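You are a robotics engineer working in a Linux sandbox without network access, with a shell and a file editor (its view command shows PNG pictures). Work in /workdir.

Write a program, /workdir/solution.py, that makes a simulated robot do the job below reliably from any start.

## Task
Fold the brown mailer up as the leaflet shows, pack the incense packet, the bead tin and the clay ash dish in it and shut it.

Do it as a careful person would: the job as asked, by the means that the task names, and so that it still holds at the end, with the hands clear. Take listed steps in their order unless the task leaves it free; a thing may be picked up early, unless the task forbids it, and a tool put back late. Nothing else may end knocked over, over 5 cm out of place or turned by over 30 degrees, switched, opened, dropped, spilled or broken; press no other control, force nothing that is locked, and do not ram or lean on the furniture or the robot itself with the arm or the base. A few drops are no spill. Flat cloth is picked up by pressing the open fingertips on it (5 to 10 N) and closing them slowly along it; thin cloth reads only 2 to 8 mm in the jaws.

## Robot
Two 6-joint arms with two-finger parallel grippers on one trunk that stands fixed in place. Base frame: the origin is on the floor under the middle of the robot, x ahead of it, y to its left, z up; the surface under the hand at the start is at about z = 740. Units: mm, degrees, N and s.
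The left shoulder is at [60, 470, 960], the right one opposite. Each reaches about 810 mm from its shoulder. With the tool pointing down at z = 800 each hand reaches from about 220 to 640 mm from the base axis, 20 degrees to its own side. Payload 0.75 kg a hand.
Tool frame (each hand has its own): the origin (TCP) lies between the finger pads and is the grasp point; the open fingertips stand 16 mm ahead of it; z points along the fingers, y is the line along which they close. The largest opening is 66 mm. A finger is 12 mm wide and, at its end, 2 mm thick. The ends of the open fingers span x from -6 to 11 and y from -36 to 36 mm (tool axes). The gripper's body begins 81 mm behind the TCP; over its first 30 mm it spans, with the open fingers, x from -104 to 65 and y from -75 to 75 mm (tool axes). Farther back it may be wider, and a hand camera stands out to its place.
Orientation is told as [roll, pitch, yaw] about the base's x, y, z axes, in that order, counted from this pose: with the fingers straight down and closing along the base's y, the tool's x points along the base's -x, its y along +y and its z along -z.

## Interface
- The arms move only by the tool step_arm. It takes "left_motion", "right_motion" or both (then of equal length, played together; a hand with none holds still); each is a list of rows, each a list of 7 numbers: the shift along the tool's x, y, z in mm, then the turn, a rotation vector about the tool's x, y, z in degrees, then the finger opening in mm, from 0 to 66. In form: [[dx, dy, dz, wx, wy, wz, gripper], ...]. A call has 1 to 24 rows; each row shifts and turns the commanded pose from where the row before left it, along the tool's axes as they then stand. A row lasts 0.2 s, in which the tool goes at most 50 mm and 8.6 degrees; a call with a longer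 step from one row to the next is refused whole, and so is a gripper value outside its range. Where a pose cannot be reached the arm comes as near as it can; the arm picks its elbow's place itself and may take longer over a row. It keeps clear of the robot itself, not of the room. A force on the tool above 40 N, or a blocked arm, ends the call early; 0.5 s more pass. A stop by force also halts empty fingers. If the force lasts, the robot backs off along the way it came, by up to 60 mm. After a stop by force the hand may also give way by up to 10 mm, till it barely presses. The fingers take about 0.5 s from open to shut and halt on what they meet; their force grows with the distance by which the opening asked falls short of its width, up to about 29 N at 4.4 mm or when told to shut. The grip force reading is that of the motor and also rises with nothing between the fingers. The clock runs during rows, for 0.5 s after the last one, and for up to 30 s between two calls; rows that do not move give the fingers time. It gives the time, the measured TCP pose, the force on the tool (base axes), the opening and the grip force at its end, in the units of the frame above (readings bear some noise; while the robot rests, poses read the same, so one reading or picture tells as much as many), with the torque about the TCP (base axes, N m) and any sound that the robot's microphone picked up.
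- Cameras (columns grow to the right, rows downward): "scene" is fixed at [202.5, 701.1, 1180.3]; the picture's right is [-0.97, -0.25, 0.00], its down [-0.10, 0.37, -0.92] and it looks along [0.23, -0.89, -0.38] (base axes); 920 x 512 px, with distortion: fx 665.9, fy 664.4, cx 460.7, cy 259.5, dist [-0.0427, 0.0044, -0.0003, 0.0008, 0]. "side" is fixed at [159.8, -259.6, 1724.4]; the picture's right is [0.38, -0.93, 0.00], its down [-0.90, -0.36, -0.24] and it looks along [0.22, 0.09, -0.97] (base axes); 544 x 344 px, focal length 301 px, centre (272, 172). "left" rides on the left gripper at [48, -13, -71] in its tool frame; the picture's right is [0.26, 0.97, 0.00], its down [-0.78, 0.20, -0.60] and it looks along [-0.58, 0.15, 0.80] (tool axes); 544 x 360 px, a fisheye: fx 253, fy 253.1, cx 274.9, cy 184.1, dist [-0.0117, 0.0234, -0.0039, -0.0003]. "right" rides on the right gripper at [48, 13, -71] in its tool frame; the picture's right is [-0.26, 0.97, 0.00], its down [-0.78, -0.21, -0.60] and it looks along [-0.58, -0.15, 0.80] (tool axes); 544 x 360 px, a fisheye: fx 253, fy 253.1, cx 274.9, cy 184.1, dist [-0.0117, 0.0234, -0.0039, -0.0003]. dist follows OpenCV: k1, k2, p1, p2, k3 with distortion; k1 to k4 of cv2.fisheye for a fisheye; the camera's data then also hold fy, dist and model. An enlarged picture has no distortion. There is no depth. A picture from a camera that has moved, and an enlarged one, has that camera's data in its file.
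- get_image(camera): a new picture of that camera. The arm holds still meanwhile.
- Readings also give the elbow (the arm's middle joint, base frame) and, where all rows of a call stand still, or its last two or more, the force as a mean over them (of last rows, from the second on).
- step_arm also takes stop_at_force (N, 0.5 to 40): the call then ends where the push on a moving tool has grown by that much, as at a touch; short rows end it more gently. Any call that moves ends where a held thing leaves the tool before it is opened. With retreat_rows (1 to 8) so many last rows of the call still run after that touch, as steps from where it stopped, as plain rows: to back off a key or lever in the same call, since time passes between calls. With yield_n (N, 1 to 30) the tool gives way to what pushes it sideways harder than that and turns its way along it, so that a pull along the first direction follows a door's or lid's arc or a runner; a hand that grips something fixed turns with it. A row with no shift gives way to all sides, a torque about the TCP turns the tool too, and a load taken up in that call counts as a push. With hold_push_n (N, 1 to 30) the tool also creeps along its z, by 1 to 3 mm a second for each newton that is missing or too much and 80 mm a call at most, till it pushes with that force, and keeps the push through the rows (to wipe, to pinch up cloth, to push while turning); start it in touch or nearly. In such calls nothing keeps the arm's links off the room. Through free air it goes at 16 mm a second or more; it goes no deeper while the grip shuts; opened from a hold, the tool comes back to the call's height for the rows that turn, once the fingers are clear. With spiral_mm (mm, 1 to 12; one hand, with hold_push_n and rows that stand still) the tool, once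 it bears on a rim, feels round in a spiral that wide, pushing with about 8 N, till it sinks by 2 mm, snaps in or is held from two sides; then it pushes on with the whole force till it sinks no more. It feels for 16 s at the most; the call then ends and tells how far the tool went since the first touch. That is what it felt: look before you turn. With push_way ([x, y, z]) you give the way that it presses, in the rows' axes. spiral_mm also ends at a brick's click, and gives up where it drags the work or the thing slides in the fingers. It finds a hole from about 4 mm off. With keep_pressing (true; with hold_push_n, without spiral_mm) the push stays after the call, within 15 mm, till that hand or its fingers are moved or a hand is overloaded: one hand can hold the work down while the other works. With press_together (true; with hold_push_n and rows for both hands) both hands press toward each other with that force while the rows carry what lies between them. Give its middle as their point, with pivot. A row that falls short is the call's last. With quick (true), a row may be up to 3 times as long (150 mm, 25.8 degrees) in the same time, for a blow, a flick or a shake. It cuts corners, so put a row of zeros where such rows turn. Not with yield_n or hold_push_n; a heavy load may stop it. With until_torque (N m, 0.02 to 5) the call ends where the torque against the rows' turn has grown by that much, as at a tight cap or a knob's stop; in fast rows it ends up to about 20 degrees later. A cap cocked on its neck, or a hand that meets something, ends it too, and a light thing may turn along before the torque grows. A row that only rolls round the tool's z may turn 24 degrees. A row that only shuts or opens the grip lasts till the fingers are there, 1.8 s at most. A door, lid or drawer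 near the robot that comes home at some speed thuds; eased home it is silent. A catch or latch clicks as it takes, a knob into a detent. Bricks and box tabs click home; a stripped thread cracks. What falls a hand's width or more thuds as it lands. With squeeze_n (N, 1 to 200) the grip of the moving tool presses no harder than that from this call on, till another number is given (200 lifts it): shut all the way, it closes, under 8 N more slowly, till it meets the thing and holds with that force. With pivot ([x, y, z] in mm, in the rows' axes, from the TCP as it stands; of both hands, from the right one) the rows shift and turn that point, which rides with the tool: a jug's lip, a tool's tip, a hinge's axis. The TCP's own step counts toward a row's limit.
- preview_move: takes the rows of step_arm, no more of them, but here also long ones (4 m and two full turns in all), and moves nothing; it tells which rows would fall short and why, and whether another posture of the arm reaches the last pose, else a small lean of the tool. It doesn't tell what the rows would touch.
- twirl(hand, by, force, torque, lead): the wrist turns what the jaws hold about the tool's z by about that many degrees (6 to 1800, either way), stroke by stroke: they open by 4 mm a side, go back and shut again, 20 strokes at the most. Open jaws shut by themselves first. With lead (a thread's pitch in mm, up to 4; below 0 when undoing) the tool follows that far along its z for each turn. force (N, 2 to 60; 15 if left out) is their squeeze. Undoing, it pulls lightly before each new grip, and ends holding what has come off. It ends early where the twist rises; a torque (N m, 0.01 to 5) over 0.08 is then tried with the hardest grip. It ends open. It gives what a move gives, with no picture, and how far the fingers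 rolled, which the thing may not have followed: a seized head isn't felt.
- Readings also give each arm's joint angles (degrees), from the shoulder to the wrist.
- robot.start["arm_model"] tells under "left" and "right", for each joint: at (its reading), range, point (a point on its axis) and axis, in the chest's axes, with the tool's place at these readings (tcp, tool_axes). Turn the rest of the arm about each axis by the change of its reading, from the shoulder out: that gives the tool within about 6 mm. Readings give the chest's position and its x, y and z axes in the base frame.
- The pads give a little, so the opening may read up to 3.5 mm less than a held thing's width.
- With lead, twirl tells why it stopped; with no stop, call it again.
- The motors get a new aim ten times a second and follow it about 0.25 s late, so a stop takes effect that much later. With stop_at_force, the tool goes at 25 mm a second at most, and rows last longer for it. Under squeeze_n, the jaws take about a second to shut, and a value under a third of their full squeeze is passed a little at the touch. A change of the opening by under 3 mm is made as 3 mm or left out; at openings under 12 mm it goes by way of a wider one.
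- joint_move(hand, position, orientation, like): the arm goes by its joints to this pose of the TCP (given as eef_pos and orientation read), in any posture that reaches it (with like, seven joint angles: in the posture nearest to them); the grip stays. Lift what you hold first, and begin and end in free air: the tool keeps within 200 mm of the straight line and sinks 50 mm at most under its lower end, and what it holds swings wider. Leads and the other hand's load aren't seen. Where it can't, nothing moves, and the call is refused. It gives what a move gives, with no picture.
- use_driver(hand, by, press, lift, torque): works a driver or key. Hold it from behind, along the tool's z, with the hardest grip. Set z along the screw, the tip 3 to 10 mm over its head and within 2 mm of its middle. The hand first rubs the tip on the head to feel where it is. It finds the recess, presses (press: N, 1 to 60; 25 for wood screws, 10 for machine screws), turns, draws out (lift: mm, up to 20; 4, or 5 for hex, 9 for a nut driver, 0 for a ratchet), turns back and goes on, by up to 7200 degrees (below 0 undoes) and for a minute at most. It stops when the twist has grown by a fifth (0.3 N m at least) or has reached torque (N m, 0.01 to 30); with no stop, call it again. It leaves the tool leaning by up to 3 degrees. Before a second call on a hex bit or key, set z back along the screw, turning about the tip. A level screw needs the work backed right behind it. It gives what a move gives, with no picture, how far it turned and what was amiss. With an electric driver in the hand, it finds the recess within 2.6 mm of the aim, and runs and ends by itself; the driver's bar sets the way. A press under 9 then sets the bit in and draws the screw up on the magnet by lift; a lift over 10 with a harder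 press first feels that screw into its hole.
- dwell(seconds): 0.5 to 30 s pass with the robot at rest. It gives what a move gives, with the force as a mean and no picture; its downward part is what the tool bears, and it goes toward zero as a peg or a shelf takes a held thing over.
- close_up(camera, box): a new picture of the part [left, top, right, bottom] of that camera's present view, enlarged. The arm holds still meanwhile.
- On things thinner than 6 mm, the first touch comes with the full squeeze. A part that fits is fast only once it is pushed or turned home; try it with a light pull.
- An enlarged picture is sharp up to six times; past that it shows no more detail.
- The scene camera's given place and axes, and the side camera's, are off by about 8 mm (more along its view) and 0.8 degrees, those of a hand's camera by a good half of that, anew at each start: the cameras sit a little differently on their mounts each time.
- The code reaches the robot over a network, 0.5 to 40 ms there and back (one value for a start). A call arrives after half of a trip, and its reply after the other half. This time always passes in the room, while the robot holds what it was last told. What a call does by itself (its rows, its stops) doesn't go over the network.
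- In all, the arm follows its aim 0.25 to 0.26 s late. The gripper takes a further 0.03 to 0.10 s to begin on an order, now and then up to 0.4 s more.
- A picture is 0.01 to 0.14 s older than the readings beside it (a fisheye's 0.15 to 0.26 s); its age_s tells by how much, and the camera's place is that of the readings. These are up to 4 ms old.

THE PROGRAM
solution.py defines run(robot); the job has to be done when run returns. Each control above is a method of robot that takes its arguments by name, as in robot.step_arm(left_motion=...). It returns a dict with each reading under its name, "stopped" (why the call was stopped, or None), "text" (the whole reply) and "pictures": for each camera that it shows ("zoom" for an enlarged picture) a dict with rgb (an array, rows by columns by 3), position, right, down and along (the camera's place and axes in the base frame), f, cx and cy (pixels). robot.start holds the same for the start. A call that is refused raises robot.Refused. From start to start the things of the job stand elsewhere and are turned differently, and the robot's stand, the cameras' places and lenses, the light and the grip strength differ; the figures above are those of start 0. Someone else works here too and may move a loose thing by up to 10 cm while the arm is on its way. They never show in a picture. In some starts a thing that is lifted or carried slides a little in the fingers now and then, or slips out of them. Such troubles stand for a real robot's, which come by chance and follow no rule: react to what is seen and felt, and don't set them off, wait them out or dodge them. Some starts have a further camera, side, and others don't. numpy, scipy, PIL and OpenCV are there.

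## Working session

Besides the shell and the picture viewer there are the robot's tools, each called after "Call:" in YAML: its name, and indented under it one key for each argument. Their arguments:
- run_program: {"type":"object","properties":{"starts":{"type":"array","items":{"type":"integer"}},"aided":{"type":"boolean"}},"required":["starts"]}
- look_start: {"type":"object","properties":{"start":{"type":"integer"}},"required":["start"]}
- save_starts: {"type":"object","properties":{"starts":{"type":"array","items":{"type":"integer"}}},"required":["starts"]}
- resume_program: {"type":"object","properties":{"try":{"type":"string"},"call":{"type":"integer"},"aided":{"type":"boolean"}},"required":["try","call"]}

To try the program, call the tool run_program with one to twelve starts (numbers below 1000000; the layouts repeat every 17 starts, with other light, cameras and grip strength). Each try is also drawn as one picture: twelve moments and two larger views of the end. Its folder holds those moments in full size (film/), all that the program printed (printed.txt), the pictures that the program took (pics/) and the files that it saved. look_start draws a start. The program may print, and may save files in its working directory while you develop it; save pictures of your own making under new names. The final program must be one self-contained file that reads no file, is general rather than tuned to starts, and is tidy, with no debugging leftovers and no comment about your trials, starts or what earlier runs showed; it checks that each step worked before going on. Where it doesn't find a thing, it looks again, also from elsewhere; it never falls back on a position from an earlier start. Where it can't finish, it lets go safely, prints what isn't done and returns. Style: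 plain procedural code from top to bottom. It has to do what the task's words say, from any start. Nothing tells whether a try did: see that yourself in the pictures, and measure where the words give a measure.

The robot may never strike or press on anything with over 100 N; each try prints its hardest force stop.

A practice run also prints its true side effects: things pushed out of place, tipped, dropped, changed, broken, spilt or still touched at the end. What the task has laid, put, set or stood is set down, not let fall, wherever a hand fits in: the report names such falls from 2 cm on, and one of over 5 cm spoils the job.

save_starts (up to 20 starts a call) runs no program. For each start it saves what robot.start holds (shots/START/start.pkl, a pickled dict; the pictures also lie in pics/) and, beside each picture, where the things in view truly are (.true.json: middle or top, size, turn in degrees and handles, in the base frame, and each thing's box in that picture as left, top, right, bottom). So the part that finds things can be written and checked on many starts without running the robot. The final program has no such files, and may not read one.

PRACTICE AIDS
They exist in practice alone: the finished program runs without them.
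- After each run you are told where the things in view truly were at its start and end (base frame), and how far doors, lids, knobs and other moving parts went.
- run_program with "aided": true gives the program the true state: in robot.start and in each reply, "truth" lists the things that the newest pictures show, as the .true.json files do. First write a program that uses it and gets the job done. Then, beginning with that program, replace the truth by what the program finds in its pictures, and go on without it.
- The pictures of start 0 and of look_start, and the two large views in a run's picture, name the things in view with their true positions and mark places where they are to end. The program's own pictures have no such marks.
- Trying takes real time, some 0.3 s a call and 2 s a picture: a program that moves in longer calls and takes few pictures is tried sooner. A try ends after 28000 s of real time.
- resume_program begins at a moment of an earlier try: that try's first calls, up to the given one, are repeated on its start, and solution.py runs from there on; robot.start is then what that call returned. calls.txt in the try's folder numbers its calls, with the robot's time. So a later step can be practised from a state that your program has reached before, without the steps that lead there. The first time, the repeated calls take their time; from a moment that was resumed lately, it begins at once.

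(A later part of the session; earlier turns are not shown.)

```bash
cd /workdir && ls && cat core.py
```

```text
__pycache__
a.png
b.png
blank_raw.png
box.py
calfit.pkl
clear.py
core.py
dev.py
fingcams.pkl
lib.py
m_scene.png
m_side.png
mont.py
old
pics
plot.py
runs
shots
solution.py
start0
stiff.py
t1.py
v.sh
vis.py
work.py
from types import SimpleNamespace

import cv2
import numpy as np
from scipy.ndimage import gaussian_filter1d
from scipy.optimize import least_squares
from scipy.spatial.transform import Rotation

TABLE = 740.0
CARD = 2.9
TIP = np.array([2.8, 0, 16.0])
SIDE = {"left": -1, "right": 1}
OTHER = {"left": "right", "right": "left"}
X, Y, Z = np.eye(3)


class Failed(Exception):
    """A step of the job could not be done."""


# ---------------------------------------------------------------- geometry

def sin(degrees):
    return np.sin(np.radians(degrees))


def cos(degrees):
    return np.cos(np.radians(degrees))


def unit(v):
    return np.asarray(v, float) / np.linalg.norm(v)


def turn(axis, degrees=1.0):
    """Rotation matrix for a turn about an axis, or for a rotation vector in degrees."""
    return cv2.Rodrigues(np.asarray(axis, float) * np.radians(degrees))[0]


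def turn_vector(R):
    return Rotation.from_matrix(R).as_rotvec(degrees=True)


def axes(along, closing):
    """Tool axes with the fingers pointing one way and closing, as nearly as can be, another."""
    z = unit(along)
    y = unit(closing - z * np.dot(closing, z))
    return np.c_[np.cross(y, z), y, z]


# ---------------------------------------------------------------- the arms

def forward(hand, q):
    """TCP, tool axes and the places of the joints for six joint angles."""
    s = SIDE[hand]
    R, p = turn(s * Z, q[0]), np.array([60, -470.0 * s, 960])
    places = [p]
    for axis, angle, link in ((Y, q[1], [59.55, 0, 300]), (Y, q[2], [0, 0, 300]), (s * Z, q[3], [0, 0, 0]),
                              (Y, q[4], [0, 0, 0]), (s * Z, q[5], [0, 0, 199.75])):
        R = R @ turn(axis, angle)
        p = p + R @ link
        places.append(p)
    return p, R, places


def inverse(hand, p, R):
    """Joint angles for a pose of the TCP; None where it lies out of reach."""
    s = SIDE[hand]
    wrist = p - 199.75 * R[:, 2] - [60, -470.0 * s, 960]
    upper, crook = np.hypot(59.55, 300), np.degrees(np.arctan2(59.55, 300))
    c = (wrist @ wrist - upper ** 2 - 300 ** 2) / (600 * upper)
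    if abs(c) >= 1:
        return None
    bend = np.degrees(np.arccos(c))
    waist = np.degrees(np.arctan2(wrist[1], wrist[0]))
    shoulder = np.degrees(np.arctan2(np.hypot(*wrist[:2]), wrist[2])
                          - np.arctan2(300 * sin(bend), upper + 300 * cos(bend))) - crook
    W = (turn(Z, waist) @ turn(Y, shoulder + bend + crook)).T @ R
    roll, pitch, spin = np.degrees([np.arctan2(W[1, 2], W[0, 2]), np.arccos(np.clip(W[2, 2], -1, 1)),
                                    np.arctan2(W[2, 1], -W[2, 0])])
    return np.array([s * waist, shoulder, bend + crook, s * roll, pitch, s * spin])


def comfortable(q):
    return q is not None and -100 < q[1] < 66 and 28 < q[2] < 172 and abs(q[3]) < 130 and 18 < q[4] < 120 \
        and abs(q[5]) < 168


def weight_torques(hand, q):
    """Torques in N m that the arm's own weight puts on the shoulder and on the elbow."""
    _, R, places = forward(hand, q)
    shoulder, elbow, wrist = places[:3]
    out = turn(SIDE[hand] * Z, q[0])[:, 0] * 9.81 / 1000
    outer = 0.4 * (0.6 * elbow + 0.4 * wrist) + 0.25 * (0.15 * elbow + 0.85 * wrist) + 0.75 * (wrist + 95 * R[:, 2])
    return np.array([(outer - 1.4 * shoulder + 0.544 * (elbow - shoulder)) @ out, (outer - 1.4 * elbow) @ out])


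def reading_error(hand, q, fit):
    """How far the joints truly stand from their readings: a fixed part and the sag under weight."""
    error = fit[:6].copy()
    error[1:3] += fit[6:8] * weight_torques(hand, q)
    return error


def read_pose(reply, hand):
    R = Rotation.from_euler("xyz", reply[hand + "_orientation"], degrees=True).as_matrix() @ np.diag([-1.0, 1, -1])
    return np.array(reply[hand + "_eef_pos"], float), R


def read_joints(job, hand):
    q = inverse(hand, *read_pose(job.reply, hand))
    return np.delete(job.reply[hand + "_joint angles"], 2) if q is None else q


def true_joints(job, hand):
    q = read_joints(job, hand)
    return q + reading_error(hand, q, job.arm[hand].fit)


def tip_pose(job, hand):
    """Where the point midway between the fingertips truly is, with the tool's axes."""
    p, R, _ = forward(hand, true_joints(job, hand))
    return p + R @ TIP, R


def tip_joints(hand, tip, R):
    return inverse(hand, tip - R @ TIP, R)


def new_job(robot):
    job = SimpleNamespace(robot=robot, reply=robot.start, arm={}, views=[], origin=None, frame=None)
    for hand in SIDE:
        fit = np.zeros(14)
        fit[7] = -0.1
        job.arm[hand] = SimpleNamespace(fit=fit, sent=read_pose(robot.start, hand), grip=66.0, way=np.zeros(6),
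                                        bias=np.zeros(6), drift=np.zeros(6), push=NO_PUSH)
        job.arm[hand].aim = true_joints(job, hand)
        job.arm[hand].anchor = job.arm[hand].aim.copy()
    return job


NO_PUSH = np.zeros(3)
SOFTNESS = np.array([0.74, 0.2, 0.26, 1.1, 0.6, 4.0])
FRICTION = np.array([0.28, 0.65, 0.42, 0.12, 0.1, 0.28])


def lead(hand, q, way):
    """By how much the joints' commands must lead them against friction and weight."""
    ahead = FRICTION * way
    ahead[1:3] += np.array([-0.2, 0.2]) - np.array([0.12, 0.0]) * (weight_torques(hand, q) - 6)
    return ahead


def push_lead(hand, q, push):
    """By how much the soft joints' commands must lead them for the fingertips to push with a force."""
    if not np.any(push):
        return np.zeros(6)
    tips = np.array([p + R @ TIP for p, R, _ in (forward(hand, q + 0.01 * e) for e in np.eye(7, 6))])
    return SOFTNESS * ((tips[:6] - tips[6]) @ push) / np.radians(10)


def command_rows(arm, hand, path):
    """Rows of step_arm that take the true joints along a path of (joints, opening, push)."""
    rows = []
    for q, grip, push in path:
        moves = np.abs(q - arm.anchor) > 0.04
        arm.way = np.where(moves, np.sign(q - arm.anchor), arm.way)
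        arm.anchor = np.where(moves, q, arm.anchor)
        arm.drift = arm.drift * np.exp(-np.abs(q - arm.aim).max() / 15)
        p, R, _ = forward(hand, q - reading_error(hand, q, arm.fit) + lead(hand, q, arm.way)
                          + push_lead(hand, q, push) + arm.bias + arm.drift)
        p0, R0 = arm.sent
        shift, swing = R0.T @ (p - p0), turn_vector(R0.T @ R)
        share = min(1, 49.5 / (np.linalg.norm(shift) + 1e-9), 8.5 / (np.linalg.norm(swing) + 1e-9))
        rows.append([*map(float, shift * share), *map(float, swing * share), float(grip)])
        arm.sent = (p0 + R0 @ shift * share, R0 @ turn(swing * share))
        arm.aim, arm.grip, arm.push = q, grip, push
    return rows


def learn_lead(job, hand):
    """With the hand at rest in free air, take up what is left between its aim and its place."""
    arm, q = job.arm[hand], true_joints(job, hand)
    miss = np.clip(arm.aim - q, -1.5, 1.5)
    arm.bias += 0.15 * (miss + arm.drift)
    arm.drift = 0.85 * (miss + arm.drift)
    arm.aim, arm.anchor = q, q.copy()


def play(job, paths, **options):
    """Run joint paths of one or both hands together; gives the reason of a stop, or None."""
    count = max(map(len, paths.values()))
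    paths = {hand: path + path[-1:] * (count - len(path)) for hand, path in paths.items()}
    for first in range(0, count, 24):
        motions = {hand + "_motion": command_rows(job.arm[hand], hand, path[first:first + 24])
                   for hand, path in paths.items()}
        job.reply = job.robot.step_arm(**motions, **options)
        if job.reply["stopped"]:
            for hand in paths:
                arm = job.arm[hand]
                arm.sent, arm.aim = read_pose(job.reply, hand), true_joints(job, hand)
                arm.anchor, arm.push = arm.aim.copy(), NO_PUSH
            return job.reply["stopped"]
    return None


def aim_pose(job, hand):
    p, R, _ = forward(hand, job.arm[hand].aim)
    return p + R @ TIP, R


def line_path(job, hand, stations, step=25.0):
    """Joint path that takes the fingertips straight through stations of (tip, axes, opening[, push])."""
    (p0, R0), push0, path = aim_pose(job, hand), job.arm[hand].push, []
    for p, R, grip, *push in stations:
        swing, push = turn_vector(R0.T @ R), push[0] if push else NO_PUSH
        count = int(max(np.linalg.norm(p - p0) / step, np.linalg.norm(swing) / min(6.0, step / 2.5),
                        np.linalg.norm(push - push0) / 5)) + 1
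        for share in np.arange(1, count + 1) / count:
            q = tip_joints(hand, p0 + (p - p0) * share, R0 @ turn(swing * share))
            if q is None:
                raise Failed("the %s hand does not reach" % hand)
            path.append((q, grip, push0 + (push - push0) * share))
        p0, R0, push0 = p, R, push
    return path


def joint_path(job, hand, tip, R, grip):
    """Joint path for a long way through free air."""
    q0, q1 = job.arm[hand].aim, tip_joints(hand, tip, R)
    if q1 is None:
        raise Failed("the %s hand does not reach" % hand)
    for count in range(1, 90):
        way = np.linspace(q0, q1, count + 1)
        poses = [forward(hand, q) for q in way]
        if np.abs(q1 - q0).max() < 11 * count and all(
                np.linalg.norm(a[0] - b[0]) < 42 and np.linalg.norm(turn_vector(a[1].T @ b[1])) < 7.5
                for a, b in zip(poses, poses[1:])):
            break
    return [(q, grip, NO_PUSH) for q in way[1:]]


def arrive(job, hand, path):
    """End a path through free air exactly: stop a little short in every joint, then creep up by the readings."""
    arm, (goal, grip, _) = job.arm[hand], path[-1]
    came = ([arm.aim] + [row[0] for row in path])[-2]
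    way = np.where(np.abs(goal - came) > 0.5, np.sign(goal - came), np.sign(goal - arm.aim))
    short = goal - 0.5 * way
    play(job, {hand: path[:-1] + [(short - 0.3 * way, grip, NO_PUSH), (short, grip, NO_PUSH)]})
    for share in (0.75, 1, 1):
        learn_lead(job, hand)
        rest = np.maximum((goal - arm.aim) * way, 0)
        if rest.max() < 0.1:
            break
        play(job, {hand: [(arm.aim + share * rest * way, grip, NO_PUSH)]})
    learn_lead(job, hand)


# ---------------------------------------------------------------- pictures

def project(camera, points):
    """Pixels of points of the base frame."""
    d = np.asarray(points, float) - camera["position"]
    x, y, z = d @ camera["right"], d @ camera["down"], d @ camera["along"]
    k = camera.get("dist")
    if camera.get("model") == "fisheye":
        r = np.hypot(x, y) + 1e-9
        t = np.arctan2(r, z)
        t2 = np.minimum(t * t, 3)
        scale = t * (1 + t2 * (k[0] + t2 * (k[1] + t2 * (k[2] + t2 * k[3])))) / r
        u, v = x * scale, y * scale
    else:
        u, v = x / np.maximum(z, 1), y / np.maximum(z, 1)
        if k is not None:
            r2 = np.minimum(u * u + v * v, 2)
            scale = 1 + r2 * (k[0] + r2 * (k[1] + r2 * k[4]))
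            u, v = (u * scale + 2 * k[2] * u * v + k[3] * (r2 + 2 * u * u),
                    v * scale + k[2] * (r2 + 2 * v * v) + 2 * k[3] * u * v)
    return np.stack([camera["f"] * u + camera["cx"], camera.get("fy", camera["f"]) * v + camera["cy"]], -1)


def camera_axes(camera):
    return np.c_[camera["right"], camera["down"], camera["along"]]


def placed(camera, position, R):
    return {**camera, "position": position, "right": R[:, 0], "down": R[:, 1], "along": R[:, 2]}


def nudged(camera, change):
    """The camera shifted by three numbers in mm and turned by three in degrees."""
    return placed(camera, camera["position"] + change[:3], turn(change[3:]) @ camera_axes(camera))


def sample(image, pixels):
    """Values of a one-channel image between its pixels; zero outside it."""
    flat = pixels.reshape(-1, 2).astype(np.float32)
    grid = np.pad(flat, ((0, -len(flat) % 1024), (0, 0))).reshape(-1, 1024, 2)
    return cv2.remap(image, grid[..., 0], grid[..., 1], cv2.INTER_LINEAR).ravel()[:len(flat)].reshape(pixels.shape[:-1])


def camera_pose(view, fit):
    """Where a hand's camera truly was, given the fit of that arm's joints and of the camera's mount."""
    p, R, _ = forward(view.hand, view.q + reading_error(view.hand, view.q, fit))
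    return p + R @ (view.mount + fit[8:11]), R @ turn(fit[11:]) @ view.mount_axes


def hand_view(job, hand):
    """A new picture of a hand's camera, placed where the camera truly is."""
    picture = job.robot.get_image(camera=hand)["pictures"][hand]
    p, R = read_pose(job.reply, hand)
    view = SimpleNamespace(hand=hand, q=read_joints(job, hand), mount=R.T @ (picture["position"] - p),
                           mount_axes=R.T @ camera_axes(picture))
    view.camera = placed(picture, *camera_pose(view, job.arm[hand].fit))
    return view


# ---------------------------------------------------------------- the flat blank in pictures

OUTLINE = [[(0, -106), (5, -107), (9, -110.5), (11, -116.9), (90.5, -116.9), (90.5, -115.3), (114.6, -113.1),
            (139.5, -99.4), (139.5, -60), (135.3, -56.2)],
           [(139, -55.3), (157, -55.3), (157, -51.3), (223.4, -48.4), (223.4, -40)],
           [(223.4, -17), (223.4, 17)],
           [(223.4, 40), (223.4, 48.4), (157, 51.3), (157, 55.3), (139, 55.3)],
           [(135.3, 56.2), (139.5, 60), (139.5, 99.4), (114.6, 113.1), (98, 114.6)],
           [(101.6, 125.4), (109.4, 130.7), (120.3, 142.6), (128.2, 152.3), (135.9, 163.2), (135.9, 195.3),
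            (82.8, 214.1), (82.8, 221)],
           [(77.5, 223), (77.5, 256), (75.5, 265), (71, 272), (64, 276.4), (55.5, 277.8), (0, 277.8)]]
CREASES = [[(0, -54), (88, -54)], [(0, 54), (88, 54)], [(0, 117), (80, 117)], [(0, 220.5), (76, 220.5)],
           [(93.2, -14), (93.2, 14)], [(93.2, 42), (93.2, 50)], [(93.2, -50), (93.2, -42)], [(160, -48), (160, 48)],
           [(86.6, 19), (86.6, 37)], [(86.6, -37), (86.6, -19)], [(90, -112), (90, -60)], [(90, 60), (90, 112)],
           [(82, 124), (82, 210)]]


def blank_marks():
    """Points along the flat blank's rim and creases, with their outward normals and a flag for creases."""
    marks = []
    for crease, lines in enumerate((OUTLINE, CREASES)):
        for line in lines:
            for a, b in zip(np.array(line, float), line[1:]):
                count, (dx, dy) = int(round(np.linalg.norm(b - a) / 4)), unit(b - a)
                for k in range(count):
                    x, y = a + (b - a) * (k + 0.5) / count
                    marks += [[s * x, y, CARD, s * dy, -dx, 0, crease] for s in (1, -1)]
    marks = np.array(marks)
    return marks[:, :3], marks[:, 3:6], marks[:, 6] > 0


def tones(camera):
    """A hue that is higher on wood than on card, the log brightness, and where either can be trusted."""
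    log = np.log(cv2.GaussianBlur(camera["rgb"].astype(np.float32), (0, 0), 0.7) + 3)
    hue, light = 2.5 * log[..., 1] - log[..., 2] - 1.5 * log[..., 0], log[..., 1]
    good = ((log[..., 0] - log[..., 2] > 0.3) & (light > np.percentile(light, 80) - 1)).astype(np.uint8)
    good = cv2.morphologyEx(good, cv2.MORPH_CLOSE, np.ones((5, 5), np.uint8))
    return hue, light, cv2.erode(good, np.ones((5, 5), np.uint8), borderValue=0).astype(np.float32)


def match_blank(camera, origin, frame, doubt=1.0):
    """Move a camera till the flat blank's model fits its picture.

    Gives the moved camera, the information matrix of its pose and the share of the marks that were found.
    """
    hue, light, good = tones(camera)
    points, normals, crease = blank_marks()
    width = np.where(np.abs(points[:, 0]) == 160, 4.5, 2.4)
    points, normals = points @ frame.T + origin, normals @ frame.T
    points[~crease & (np.sum(normals * (camera["position"] - points), 1) > 0), 2] -= CARD

    def marks_seen(change):
        moved = nudged(camera, change)
        at = project(moved, points)
        along = project(moved, points + np.cross(normals, Z)) - at
        along /= np.linalg.norm(along, axis=1)[:, None]
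        across = np.c_[-along[:, 1], along[:, 0]]
        scale = np.sum(across * (project(moved, points + normals) - at), 1)
        return at, along, across * np.sign(scale)[:, None], np.abs(scale)

    smooth = cv2.GaussianBlur(hue * good, (0, 0), 3) / (cv2.GaussianBlur(good, (0, 0), 3) + 1e-3)
    slopes = [np.clip(cv2.Sobel(smooth, -1, *way) / 8, -0.01, 0.01) * good for way in ((1, 0), (0, 1))]
    across = marks_seen(np.zeros(6))[2][~crease]
    random, spread = np.random.default_rng(0), np.array([8, 8, 6, 3, 3, 3]) * doubt
    tried = random.normal(size=(400, 6)) * spread
    for shrink in (0.4, 0.25, 0.15, 0.1, 0.05):
        at = np.array([project(nudged(camera, change), points[~crease]) for change in tried])
        score = np.sum(sample(slopes[0], at) * across[:, 0] + sample(slopes[1], at) * across[:, 1], 1)
        best = tried[np.argsort(-score)[:12]]
        tried = np.r_[best, np.repeat(best, 14, 0) + random.normal(size=(168, 6)) * spread * shrink]
    change, offsets, index = best[0], np.arange(-30, 30.1, 0.5), np.arange(len(points))
    prior = np.diag(1 / np.array([15, 15, 15, 6, 6, 6.0]) ** 2)
    for reach in (8, 6, 5, 4, 3, 2.5, 2.5):
        at, along, across, scale = marks_seen(change)
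        grid = (at[:, None, None] + offsets[None, :, None, None] * across[:, None, None]
                + np.arange(-3, 4, 1.5)[None, None, :, None] * along[:, None, None])
        clear = cv2.erode((sample(good, grid).min(2) > 0.9).astype(np.uint8), np.ones((1, 13), np.uint8)) > 0
        answer = gaussian_filter1d(sample(hue, grid).mean(2), 3.5, order=1) / 0.005
        profile, sigmas = sample(light, grid).mean(2), np.round(np.clip(width * scale * 2, 2, 14))
        for sigma in np.unique(sigmas[crease]):
            these = crease & (sigmas == sigma)
            answer[these] = gaussian_filter1d(profile[these], sigma, order=2) * sigma ** 2 / 0.018
        distance, weight = nearest_peaks(np.where(clear & (np.abs(offsets) <= reach + 1), answer, 0), offsets, reach)
        slope = np.stack([np.sum((project(nudged(camera, change + e * 0.01), points) - at) * across, 1) * 100
                          for e in np.eye(6)], 1)
        step, information, trust = robust_step(slope, distance, weight, max(1.5, reach / 2.5), prior, change)
        change = change + step
    return nudged(camera, change), information, trust.sum() / max(60, clear[index, 60].sum())


def nearest_peaks(answer, offsets, reach):
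    """For each row of answers, the offset of a strong peak near the middle and a weight for it."""
    peaks = np.where((answer >= np.roll(answer, 1, 1)) & (answer >= np.roll(answer, -1, 1)), answer, 0)
    k = np.clip(np.argmax(np.minimum(peaks, 2) * np.exp(-0.5 * (offsets / reach) ** 2), 1), 1, len(offsets) - 2)
    a, b, c = (answer[np.arange(len(answer)), k + d] for d in (-1, 0, 1))
    fine = np.clip((c - a) / np.maximum(2 * (2 * b - a - c), 1e-6), -1, 1) * (offsets[1] - offsets[0])
    return offsets[k] + fine, np.clip((b - 0.3) / 0.5, 0, 1) * (a > 0) * (c > 0)


def robust_step(slope, distance, weight, scale, prior, so_far):
    """A Gauss-Newton step that gives little weight to what does not fit."""
    step = np.zeros(slope.shape[1])
    for _ in range(6):
        trust = weight / (1 + ((distance - slope @ step) / scale) ** 2) ** 2
        information = slope.T @ (slope * trust[:, None]) + prior
        step = np.linalg.solve(information, slope.T @ (trust * distance) - prior @ so_far)
    return step, information, trust


# ---------------------------------------------------------------- calibration on the flat blank

FIT_DOUBT = np.array([1.5, 1.5, 1.5, 2.5, 1.5, 2.5, 0.05, 0.08, 4, 4, 4, 0.5, 0.5, 0.5])


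def view_blank(job, hand, doubt):
    """Picture the flat blank and note where the camera stands against it."""
    view = hand_view(job, hand)
    camera, information, view.share = match_blank(view.camera, job.origin, job.frame, doubt)
    if view.share < 0.35:
        return False
    view.position = job.frame.T @ (camera["position"] - job.origin)
    view.axes = job.frame.T @ camera_axes(camera)
    spread = 4 * np.linalg.inv(information) + np.diag([0.4, 0.4, 0.4, 0.12, 0.12, 0.12]) ** 2
    view.whiten, view.lie = np.linalg.inv(np.linalg.cholesky(spread)), len(job.lies) - 1
    job.views.append(view)
    return True


def lie_frame(lie):
    return np.array([lie[0], lie[1], TABLE]), turn(Z, lie[2])


def calibrate(job):
    """Fit both arms' joint errors, their cameras' mounts and each lie of the blank to all views of it."""
    usual = np.zeros(14)
    usual[7] = -0.1

    def misses(x):
        fits, lies = {"left": x[:14], "right": x[14:28]}, x[28:].reshape(-1, 3)
        out = [(fit - usual) / FIT_DOUBT for fit in fits.values()] + [(lies - job.lies).ravel() / 30]
        for view in job.views:
            (p, R), (origin, frame) = camera_pose(view, fits[view.hand]), lie_frame(lies[view.lie])
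            miss = view.whiten @ np.r_[p - origin - frame @ view.position, turn_vector(R @ (frame @ view.axes).T)]
            out.append(miss / (1 + miss @ miss / 25) ** 0.35)
        return np.concatenate(out)

    x = least_squares(misses, np.r_[job.arm["left"].fit, job.arm["right"].fit, np.ravel(job.lies)],
                      ftol=1e-4, max_nfev=15).x
    for hand, fit in (("left", x[:14]), ("right", x[14:28])):
        arm = job.arm[hand]
        change = reading_error(hand, arm.aim, fit) - reading_error(hand, arm.aim, arm.fit)
        arm.fit, arm.aim, arm.anchor = fit, arm.aim + change, arm.anchor + change
    job.lies = list(x[28:].reshape(-1, 3))
    job.origin, job.frame = lie_frame(job.lies[-1])
    return misses(x)


def travel(job, hand, tip, R, grip=None, rest=0):
    """Swing a hand through free air to a pose."""
    path = joint_path(job, hand, tip, R, job.arm[hand].grip if grip is None else grip)
    stopped = play(job, {hand: path + path[-1:] * rest})
    if stopped:
        raise Failed("the %s hand met something on its way: %s" % (hand, stopped))
    learn_lead(job, hand)


def leaning(hand, tilt, toward, spin):
    """Tool axes tilted inward (toward 0) or forward (toward 90), and spun inward about the upright."""
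    s = SIDE[hand]
    return axes([sin(tilt) * sin(toward), s * sin(tilt) * cos(toward), -cos(tilt)], turn(Z, s * spin) @ Y)


def looking_at(hand, target, R, distance):
    """A fingertip place in reach from which the hand's camera looks at the target, or beside it."""
    s = SIDE[hand]
    tip = target + R @ (TIP - np.array([48, 13 * s, -71]) - distance * np.array([-0.58, -0.15 * s, 0.8]))
    tip[2] = max(tip[2], TABLE + 75)
    tip[0] = max(tip[0], 290)
    for _ in range(30):
        if comfortable(tip_joints(hand, tip, R)):
            return tip
        tip = tip + 15 * unit([330, -300 * s, TABLE + 130] - tip)
    return None


def park(job, *hands):
    paths = {hand: joint_path(job, hand, np.array([300, -330.0 * SIDE[hand], 980]), leaning(hand, 0, 0, 0),
                              job.arm[hand].grip) for hand in hands}
    play(job, paths)
    for hand in hands:
        learn_lead(job, hand)


CALIBRATION_VIEWS = [(10, 60, 20, 330), (35, 0, 40, 260), (40, -40, 90, 230), (10, 0, 100, 230), (25, 60, 60, 220),
                     (15, 180, 10, 230), (30, -20, -30, 220), (15, -70, -70, 230)]


def survey(job, hand):
    """Look at the flat blank from several sides with one hand."""
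    for number, (tilt, toward, spin, distance) in enumerate(CALIBRATION_VIEWS):
        R = leaning(hand, tilt, toward, spin)
        tip = looking_at(hand, job.origin + job.frame @ [0, 50, 0] - 30 * SIDE[hand] * Y, R, distance)
        if tip is not None:
            travel(job, hand, tip, R, 66, rest=2)
            if view_blank(job, hand, 1.0 if number < 3 else 0.5) and number in (0, 2):
                calibrate(job)
    park(job, hand)
```

```bash
cd /workdir && cat box.py work.py
```

```text
from core import *

# ---------------------------------------------------------------- the mailer

def mirrored(half):
    return half + [(-x, y) for x, y in half[::-1] if x]


def mailer_panels():
    """Each panel's parent, a point on its crease, the way it lies from there, and its outline on the flat blank."""
    panels = {"base": (None, (0, 0), (0, 0), mirrored([(93.2, -54), (93.2, 54)])),
              "front": ("base", (0, -54), (0, -1), mirrored([(0, -106), (8, -109), (11, -117), (90, -117), (90, -54)])),
              "back": ("base", (0, 54), (0, 1), mirrored([(90, 54), (90, 117)])),
              "lid": ("back", (0, 117), (0, 1), mirrored([(82, 117), (82, 222)])),
              "flap": ("lid", (0, 222), (0, 1), mirrored([(77.5, 222), (77.5, 256), (75.5, 265), (71, 272),
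                                                          (64, 276.4), (55.5, 277.8)]))}
    ear = [(90, 56.2), (135.3, 56.2), (139.5, 60), (139.5, 99.4), (114.6, 113.1), (90, 115.3)]
    for hand, s in SIDE.items():
        for name, parent, x, outline in (
                ("front ear", "front", 90, [(x, -y) for x, y in ear[::-1]]), ("back ear", "back", 90, ear),
                ("outer", "base", 93.2, [(93.2, -55.3), (156.2, -55.3), (156.2, 55.3), (93.2, 55.3)]),
                ("top", hand + " outer", 156.2, [(156.2, -51.3), (163.2, -51.3), (163.2, 51.3), (156.2, 51.3)]),
                ("inner", hand + " top", 163.2, [(163.2, -51.3), (223.4, -48.4), (223.4, 48.4), (163.2, 51.3)]),
                ("wing", "lid", 82, [(82, 120), (101.6, 125.4), (109.4, 130.7), (135.9, 163.2), (135.9, 195.3),
                                     (82, 214.3)])):
            panels[hand + " " + name] = (parent, (s * x, 0), (s, 0), [(s * x, y) for x, y in outline[::s]])
    return panels


PANELS = mailer_panels()


def panel_poses(angles):
    """For each panel the turn and shift that take its mid-plane from the flat blank into the mailer's frame."""
    poses = {"base": (np.eye(3), CARD / 2 * Z)}
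    for name, (parent, point, out, _) in PANELS.items():
        if parent:
            (R, p), point, fold = poses[parent], np.r_[point, 0.0], turn([out[1], -out[0], 0], angles.get(name, 0))
            poses[name] = (R @ fold, p + R @ (point - fold @ point))
    return poses
from box import *

# ---------------------------------------------------------------- working in the mailer's frame

def placed_station(job, p, R, grip, push=NO_PUSH):
    return job.origin + job.frame @ np.asarray(p, float), job.frame @ R, grip, job.frame @ np.asarray(push, float)


def box_path(job, hand, stations, step=25.0):
    return line_path(job, hand, [placed_station(job, *station) for station in stations], step)


def move(job, hand, stations, step=25.0, rest=0, **options):
    """Take the fingertips through stations of (tip, axes, opening[, push]) in the mailer's frame."""
    path = box_path(job, hand, stations, step)
    stopped = play(job, {hand: path + path[-1:] * rest}, **options)
    if stopped:
        raise Failed("the %s hand was stopped: %s" % (hand, stopped))


def approach(job, hand, p, R, grip, away):
    """Swing a hand to a place some way off a pose, then bring it there straight and exactly."""
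    travel(job, hand, *placed_station(job, np.add(p, away), R, grip)[:3])
    arrive(job, hand, box_path(job, hand, [(p, R, grip)]))


def box_pose(job, hand):
    """The aim of a hand's fingertips, in the mailer's frame."""
    p, R = aim_pose(job, hand)
    return job.frame.T @ (p - job.origin), job.frame.T @ R


def leave(job, hand, *shifts):
    """Take a hand straight away by some shifts in the mailer's frame."""
    p, R = box_pose(job, hand)
    move(job, hand, [(q, R, job.arm[hand].grip) for q in p + np.cumsum(shifts, 0)])


def tool(along, closing, camera=-Y):
    """Tool axes, of the two that point and close alike, with the hand's camera more to the given side."""
    R = axes(along, closing)
    return R if R[:, 0] @ camera > 0 else axes(along, -np.asarray(closing))


def inward(hand, tilt, swing=0.0):
    """The way the fingers point when the hand leans out to its own side, swung about the upright toward the lid."""
    return -np.array([SIDE[hand] * sin(tilt) * cos(swing), sin(tilt) * sin(swing), cos(tilt)])


def hold_down(job, hand, x, y, R, force=20, grip=0):
    """Press the fingertips on flat card, so that the mailer stays where it is."""
    p = np.array([SIDE[hand] * x, y, CARD + np.abs(R[2]) @ [5, 2, 0]])
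    approach(job, hand, p + 5 * Z, R, grip, 60 * Z - 30 * R[:, 2])
    move(job, hand, [(p, R, grip), (p, R, grip, -force * Z)], step=6)


def let_go(job, hand):
    (p, R), grip = box_pose(job, hand), job.arm[hand].grip
    move(job, hand, [(p, R, grip), (p + 8 * Z, R, grip)], step=6)
    leave(job, hand, 40 * Z - 50 * R[:, 2])


def drag(job, lie):
    """Slide the flat blank to a new lie with a hand pressed on each outer wall."""
    start, paths = job.lies[-1], {hand: [] for hand in SIDE}
    count = int(max(np.linalg.norm((lie - start)[:2]) / 10, abs(lie[2] - start[2]) / 4)) + 2
    for hand in SIDE:
        hold_down(job, hand, 125, 0, tool(inward(hand, 35), X), force=7)
    for hand in SIDE:
        (p, R), stations = box_pose(job, hand), []
        for share in np.linspace(0, 1, count):
            origin, frame = lie_frame(start + (lie - start) * share)
            stations.append([origin + frame @ p, job.frame @ R, 0])
        for a, b in zip(stations, stations[1:]):
            paths[hand].append((tip_joints(hand, *b[:2]), 0, 3.5 * unit(b[0] - a[0] + 1e-6) - 7 * Z))
    play(job, paths)
    job.lies.append(lie)
    job.origin, job.frame = lie_frame(lie)
    for hand in SIDE:
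        let_go(job, hand)


def pry(job, hand, pivot, out, length, angle):
    """Tip up a flap that lies flat: one fingertip presses at its crease while the other grips its far edge."""
    grip, pivot, press = min(66.0, length + 5), np.array([*pivot, CARD]), -26 * Z
    flat = -np.degrees((CARD - 0.5) / grip)

    def pose(angle, width):
        across = out * cos(angle) + Z * sin(angle)
        return pivot + across * width / 2, tool(out * sin(angle) - Z * cos(angle), across, -Y - 0.1 * SIDE[hand] * X)

    p, R = pose(flat, grip)
    approach(job, hand, p + 6 * Z, R, grip, 50 * Z)
    job.probe('hover')
    move(job, hand, [(p, R, grip), (p, R, grip, press)], step=5)
    job.probe('press')
    move(job, hand, [(*pose(flat, length), length - 15, press)], rest=5, squeeze_n=10)
    width = job.reply[hand + "_opening"]
    job.probe('shut')
    caught = abs(width - length) < 9 and job.reply[hand + "_grip_force"] > 4
    if not caught:
        angle = flat
    move(job, hand, [(*pose(a, width), length - 15, press) for a in np.linspace(flat, angle, 7)[1:]], step=10)
    job.probe('up')
    width = job.reply[hand + "_opening"]
    caught = caught and width > length - 10
    grip = min(66.0, width + 5)
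    p, R = pose(angle, grip)
    move(job, hand, [(*pose(angle, width), grip, press), (p, R, grip, press / 3), (p + 3 * Z, R, grip)], step=10,
         rest=1, squeeze_n=200)
    leave(job, hand, 15 * Z - 20 * R[:, 2])
    return caught


def between(keys, value):
    """The row of a table that belongs to a value of its first column, read between the rows."""
    keys = np.array(keys, float)
    return [np.interp(value, keys[:, 0], column) for column in keys.T[1:]]


def finger_at(point, R, facing, grip=66):
    """The pose in which the tip of one open finger is at a point, with its inner face turned a given way."""
    return point + grip / 2 * R[:, 1] * np.sign(R[:, 1] @ facing), R, grip


def swing(job, hand, pose, first, last, step=12):
    move(job, hand, [pose(a) for a in np.linspace(first, last, int(abs(last - first) / 6) + 2)], step=step)


def behind_back_wall(angle):
    """The left hand's pose with one open finger behind the back wall, as that stands at an angle."""
    tilt, swung, roll = between([(18, 65, 0, 12), (50, 71, 5, 45), (70, 71, 16, 66), (90, 69, 27, 84),
                                 (110, 64, 40, 104), (144, 55, 55, 123)], angle)
    facing = turn(X, roll) @ Z
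    touch = np.array([-74, 54, CARD / 2]) + turn(X, angle) @ [0, 50, -CARD / 2]
    return finger_at(touch, tool(inward("left", tilt, swung), facing, -Y - Z), facing)


def behind_front_wall(angle, lift=0.0, x=-40):
    """The left hand's pose with one open finger carrying the front wall, the base tipped up by lift."""
    lean = angle + lift
    way = np.array([0, -cos(lean), sin(lean)])
    crease = np.array([x, 54 - 108 * cos(lift), CARD / 2 + 108 * sin(lift)]) + CARD / 2 * np.cross(X, way)
    if lean < 90:
        touch = crease + 63 * way - np.interp(lean, [15, 50, 90], [12, 25, 15 + lift / 4]) * Z
    else:
        touch = crease + (48 - lift / 4) * way
    return finger_at(touch, tool(inward("left", lift / 4), Y, X), Y)


def on_back_ear(angle, grip=0):
    """The left hand's pose with the flat back ear between its fingers, as the back wall stands at an angle."""
    up = turn(X, angle) @ Y
    return np.array([-106, 54, CARD / 2]) + 32 * up, tool(X * sin(45) - up * cos(45), np.cross(X, up), -X), grip


def crease(job, hand, pose, push, seconds=8):
    """Keep a flap pressed over for a while, so that its crease takes the bend."""
    move(job, hand, [(*pose, push)], step=10)
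    job.robot.dwell(seconds=seconds)


def hold_outer_wall(job, hand, lift=0):
    """Press an outer wall on the table with two fingertips, first rocking it down if it is tipped up."""
    R, s = tool(inward(hand, 40), Y, SIDE[hand] * X), SIDE[hand]

    def pose(angle):
        return np.array([142 * s, 87 - 95 * cos(angle), CARD + 3 + 95 * sin(angle)]), R, 66

    travel(job, hand, *placed_station(job, *pose(max(lift + 15, 35)))[:3])
    swing(job, hand, pose, max(lift + 15, 35), 3)
    move(job, hand, [pose(0), (*pose(0), -24 * Z)], step=6)


def loosen_walls(job):
    """Pry up the front wall, and by it tip up the base, so that the back wall comes off the table too."""
    def pose(lift):
        return behind_front_wall(np.interp(lift, [0, 12, 70], [18, 32, 40]), lift)

    hold_down(job, "right", 72, 100, axes(inward("right", 35, 15), turn(Z, 200) @ X))
    pry(job, "left", (-40, -58.5), -Y, 58.5, 50)
    p, R, grip = pose(0)
    approach(job, "left", p - 8 * Y, R, grip, 50 * Z)
    swing(job, "left", pose, 0, 77)
    job.robot.dwell(seconds=4)
    swing(job, "left", pose, 77, 36)
    leave(job, "left", [-30, -10, 60])
    let_go(job, "right")
    hold_outer_wall(job, "right", lift=40)


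def raise_front_wall(job, angle):
    p, R, grip = behind_front_wall(angle)
    approach(job, "left", p - 8 * Y, R, grip, 50 * Z)
    swing(job, "left", behind_front_wall, angle, 138)
    crease(job, "left", behind_front_wall(140), 13 * np.array([0, sin(25), -cos(25)]))
    swing(job, "left", behind_front_wall, 134, 70)
    leave(job, "left", [-20, 0, 70])


def lift_back_wall(job):
    p, R, grip = on_back_ear(50, 50)
    approach(job, "left", p, R, grip, -60 * R[:, 2])
    move(job, "left", [(p, R, 0)], rest=4)
    swing(job, "left", on_back_ear, 50, 104)
    job.robot.dwell(seconds=4)
    swing(job, "left", on_back_ear, 104, 60)
    p, R, grip = on_back_ear(60, 30)
    move(job, "left", [(p, R, grip), (p, R, grip), (p - 50 * R[:, 2], R, grip)])


def raise_back_wall(job, angle):
    p, R, grip = behind_back_wall(angle - 18)
    approach(job, "left", p - 75 * X, R, grip, 20 * Z)
    move(job, "left", [(p, R, grip)], step=12)
    swing(job, "left", behind_back_wall, angle - 18, 138)
    crease(job, "left", behind_back_wall(140), 11 * np.array([0, -sin(20), -cos(20)]))
    swing(job, "left", behind_back_wall, 134, 66)
    leave(job, "left", [-90, 10, 20])


def behind_ear(hand, wall, wall_angle, angle):
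    """A pose with one fingertip low on an ear's outer face; a push higher up would bend the wall instead."""
    name, s, end = "%s %s ear" % (hand, wall), SIDE[hand], 1 if wall == "back" else -1
    R, p = panel_poses({wall: wall_angle, name: angle})[name]
    tilt, swung, grip = between({"back": [(10, 50, 22, 40), (60, 50, 10, 22), (90, 50, -2, 20), (125, 50, -12, 0)],
                                 "front": [(10, 48, -14, 40), (60, 48, -8, 22), (90, 48, -5, 20), (125, 48, 0, 0)]}[wall],
                                angle)
    along = inward(hand, tilt, swung)
    hand_axes = tool(along, np.cross(along, Z), -Z)
    off = CARD / 2 + abs(R[:, 2] @ hand_axes[:, 0]) * 5.5
    return finger_at(p + R @ [130 * s, 68 * end, -off], hand_axes, -end * Y, grip)


def fold_ear(job, hand, wall, wall_angle, reach=148):
    """Sweep an ear inward, well past its place."""
    s = SIDE[hand]

    def pose(angle):
        return behind_ear(hand, wall, wall_angle, angle)

    p, R, grip = pose(-24)
    approach(job, hand, p, R, grip, 50 * s * X + 20 * Z)
    swing(job, hand, pose, -24, 40)
    job.probe(wall)
    swing(job, hand, pose, 40, reach)
    crease(job, hand, pose(reach), -1.0 * s * X)
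    job.probe(wall)
    swing(job, hand, pose, reach, 125)
    leave(job, hand, 25 * s * X + 3 * Z, 55 * s * X + 25 * Z)


def hold_floor(job, hand):
    """Press the mailer's floor down from inside, well to the hand's own side."""
    R = tool(inward(hand, 7), X, Y)
    p = np.array([SIDE[hand] * 40, -12, CARD + 1])
    approach(job, hand, p + 5 * Z, R, 0, -90 * R[:, 2])
    move(job, hand, [(p, R, 0), (p, R, 0, -20 * Z)], step=6)


def leave_floor(job, hand):
    p, R = box_pose(job, hand)
    move(job, hand, [(p, R, 0), (p - 8 * R[:, 2], R, 0)], step=6)
    leave(job, hand, -85 * R[:, 2], 70 * SIDE[hand] * X)


def side_point(hand, outer, top, inner, reach):
    """A point on the outer face of the inner wall, some way from its crease."""
    R, p = panel_poses({hand + " outer": outer, hand + " top": top, hand + " inner": inner})[hand + " inner"]
    return p + R @ [SIDE[hand] * (163.2 + reach), -10, -CARD / 2]


def side_tool(hand, tilt):
    return tool(inward(hand, tilt), X, Y)


def roll_side(job, hand):
    """Raise a side wall, roll its inner wall over the ears and pinch it home."""
    s, R = SIDE[hand], side_tool(hand, 60)
    start = np.array([238 * s, -10, 4.5])
    approach(job, hand, *finger_at(start, R, Z), 50 * Z)
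    stations = [finger_at(start - 28 * s * X, R, Z)]
    stations += [finger_at(side_point(hand, outer, 3, 18, 40), R, Z) for outer in range(5, 95, 8)]
    move(job, hand, stations, step=14)
    job.probe("raised")
    point = side_point(hand, 91, 30, 20, 38)
    move(job, hand, [finger_at(side_point(hand, 91, 16, 20, 39), R, Z), finger_at(point, R, Z)]
         + [finger_at(point, R, Z, grip) for grip in (50, 34, 17, 0, 0)]
         + [finger_at(point, side_tool(hand, 33), -Z, grip) for grip in (0, 14, 28, 42, 56)], step=14)
    job.probe("swapped")

    def astride(top, inner, depth):
        one, two = side_point(hand, 90, top, inner, 38), np.array([96 * s, -10, depth])
        return (one + two) / 2, tool(np.cross(s * Y, two - one), X, Y), np.linalg.norm(two - one)

    move(job, hand, [astride(50, 20, 55), astride(70, 20, 46)], step=10)
    job.probe("level")
    leave_floor(job, OTHER[hand])
    move(job, hand, [astride(85, 25, 40), astride(90, 45, 34)], step=10)
    job.probe("down")
    move(job, hand, [astride(90, 60, 30), astride(90, 75, 27)], step=10)
    job.probe("nearly")
    p, R = np.array([89.7 * s, -10, 24]), side_tool(hand, 0)
    move(job, hand, [(p, R, 0)], rest=5)
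    job.probe("shut")
    move(job, hand, [(p, R, 30), (p, R, 30), (p + 70 * Z, R, 30)])
```

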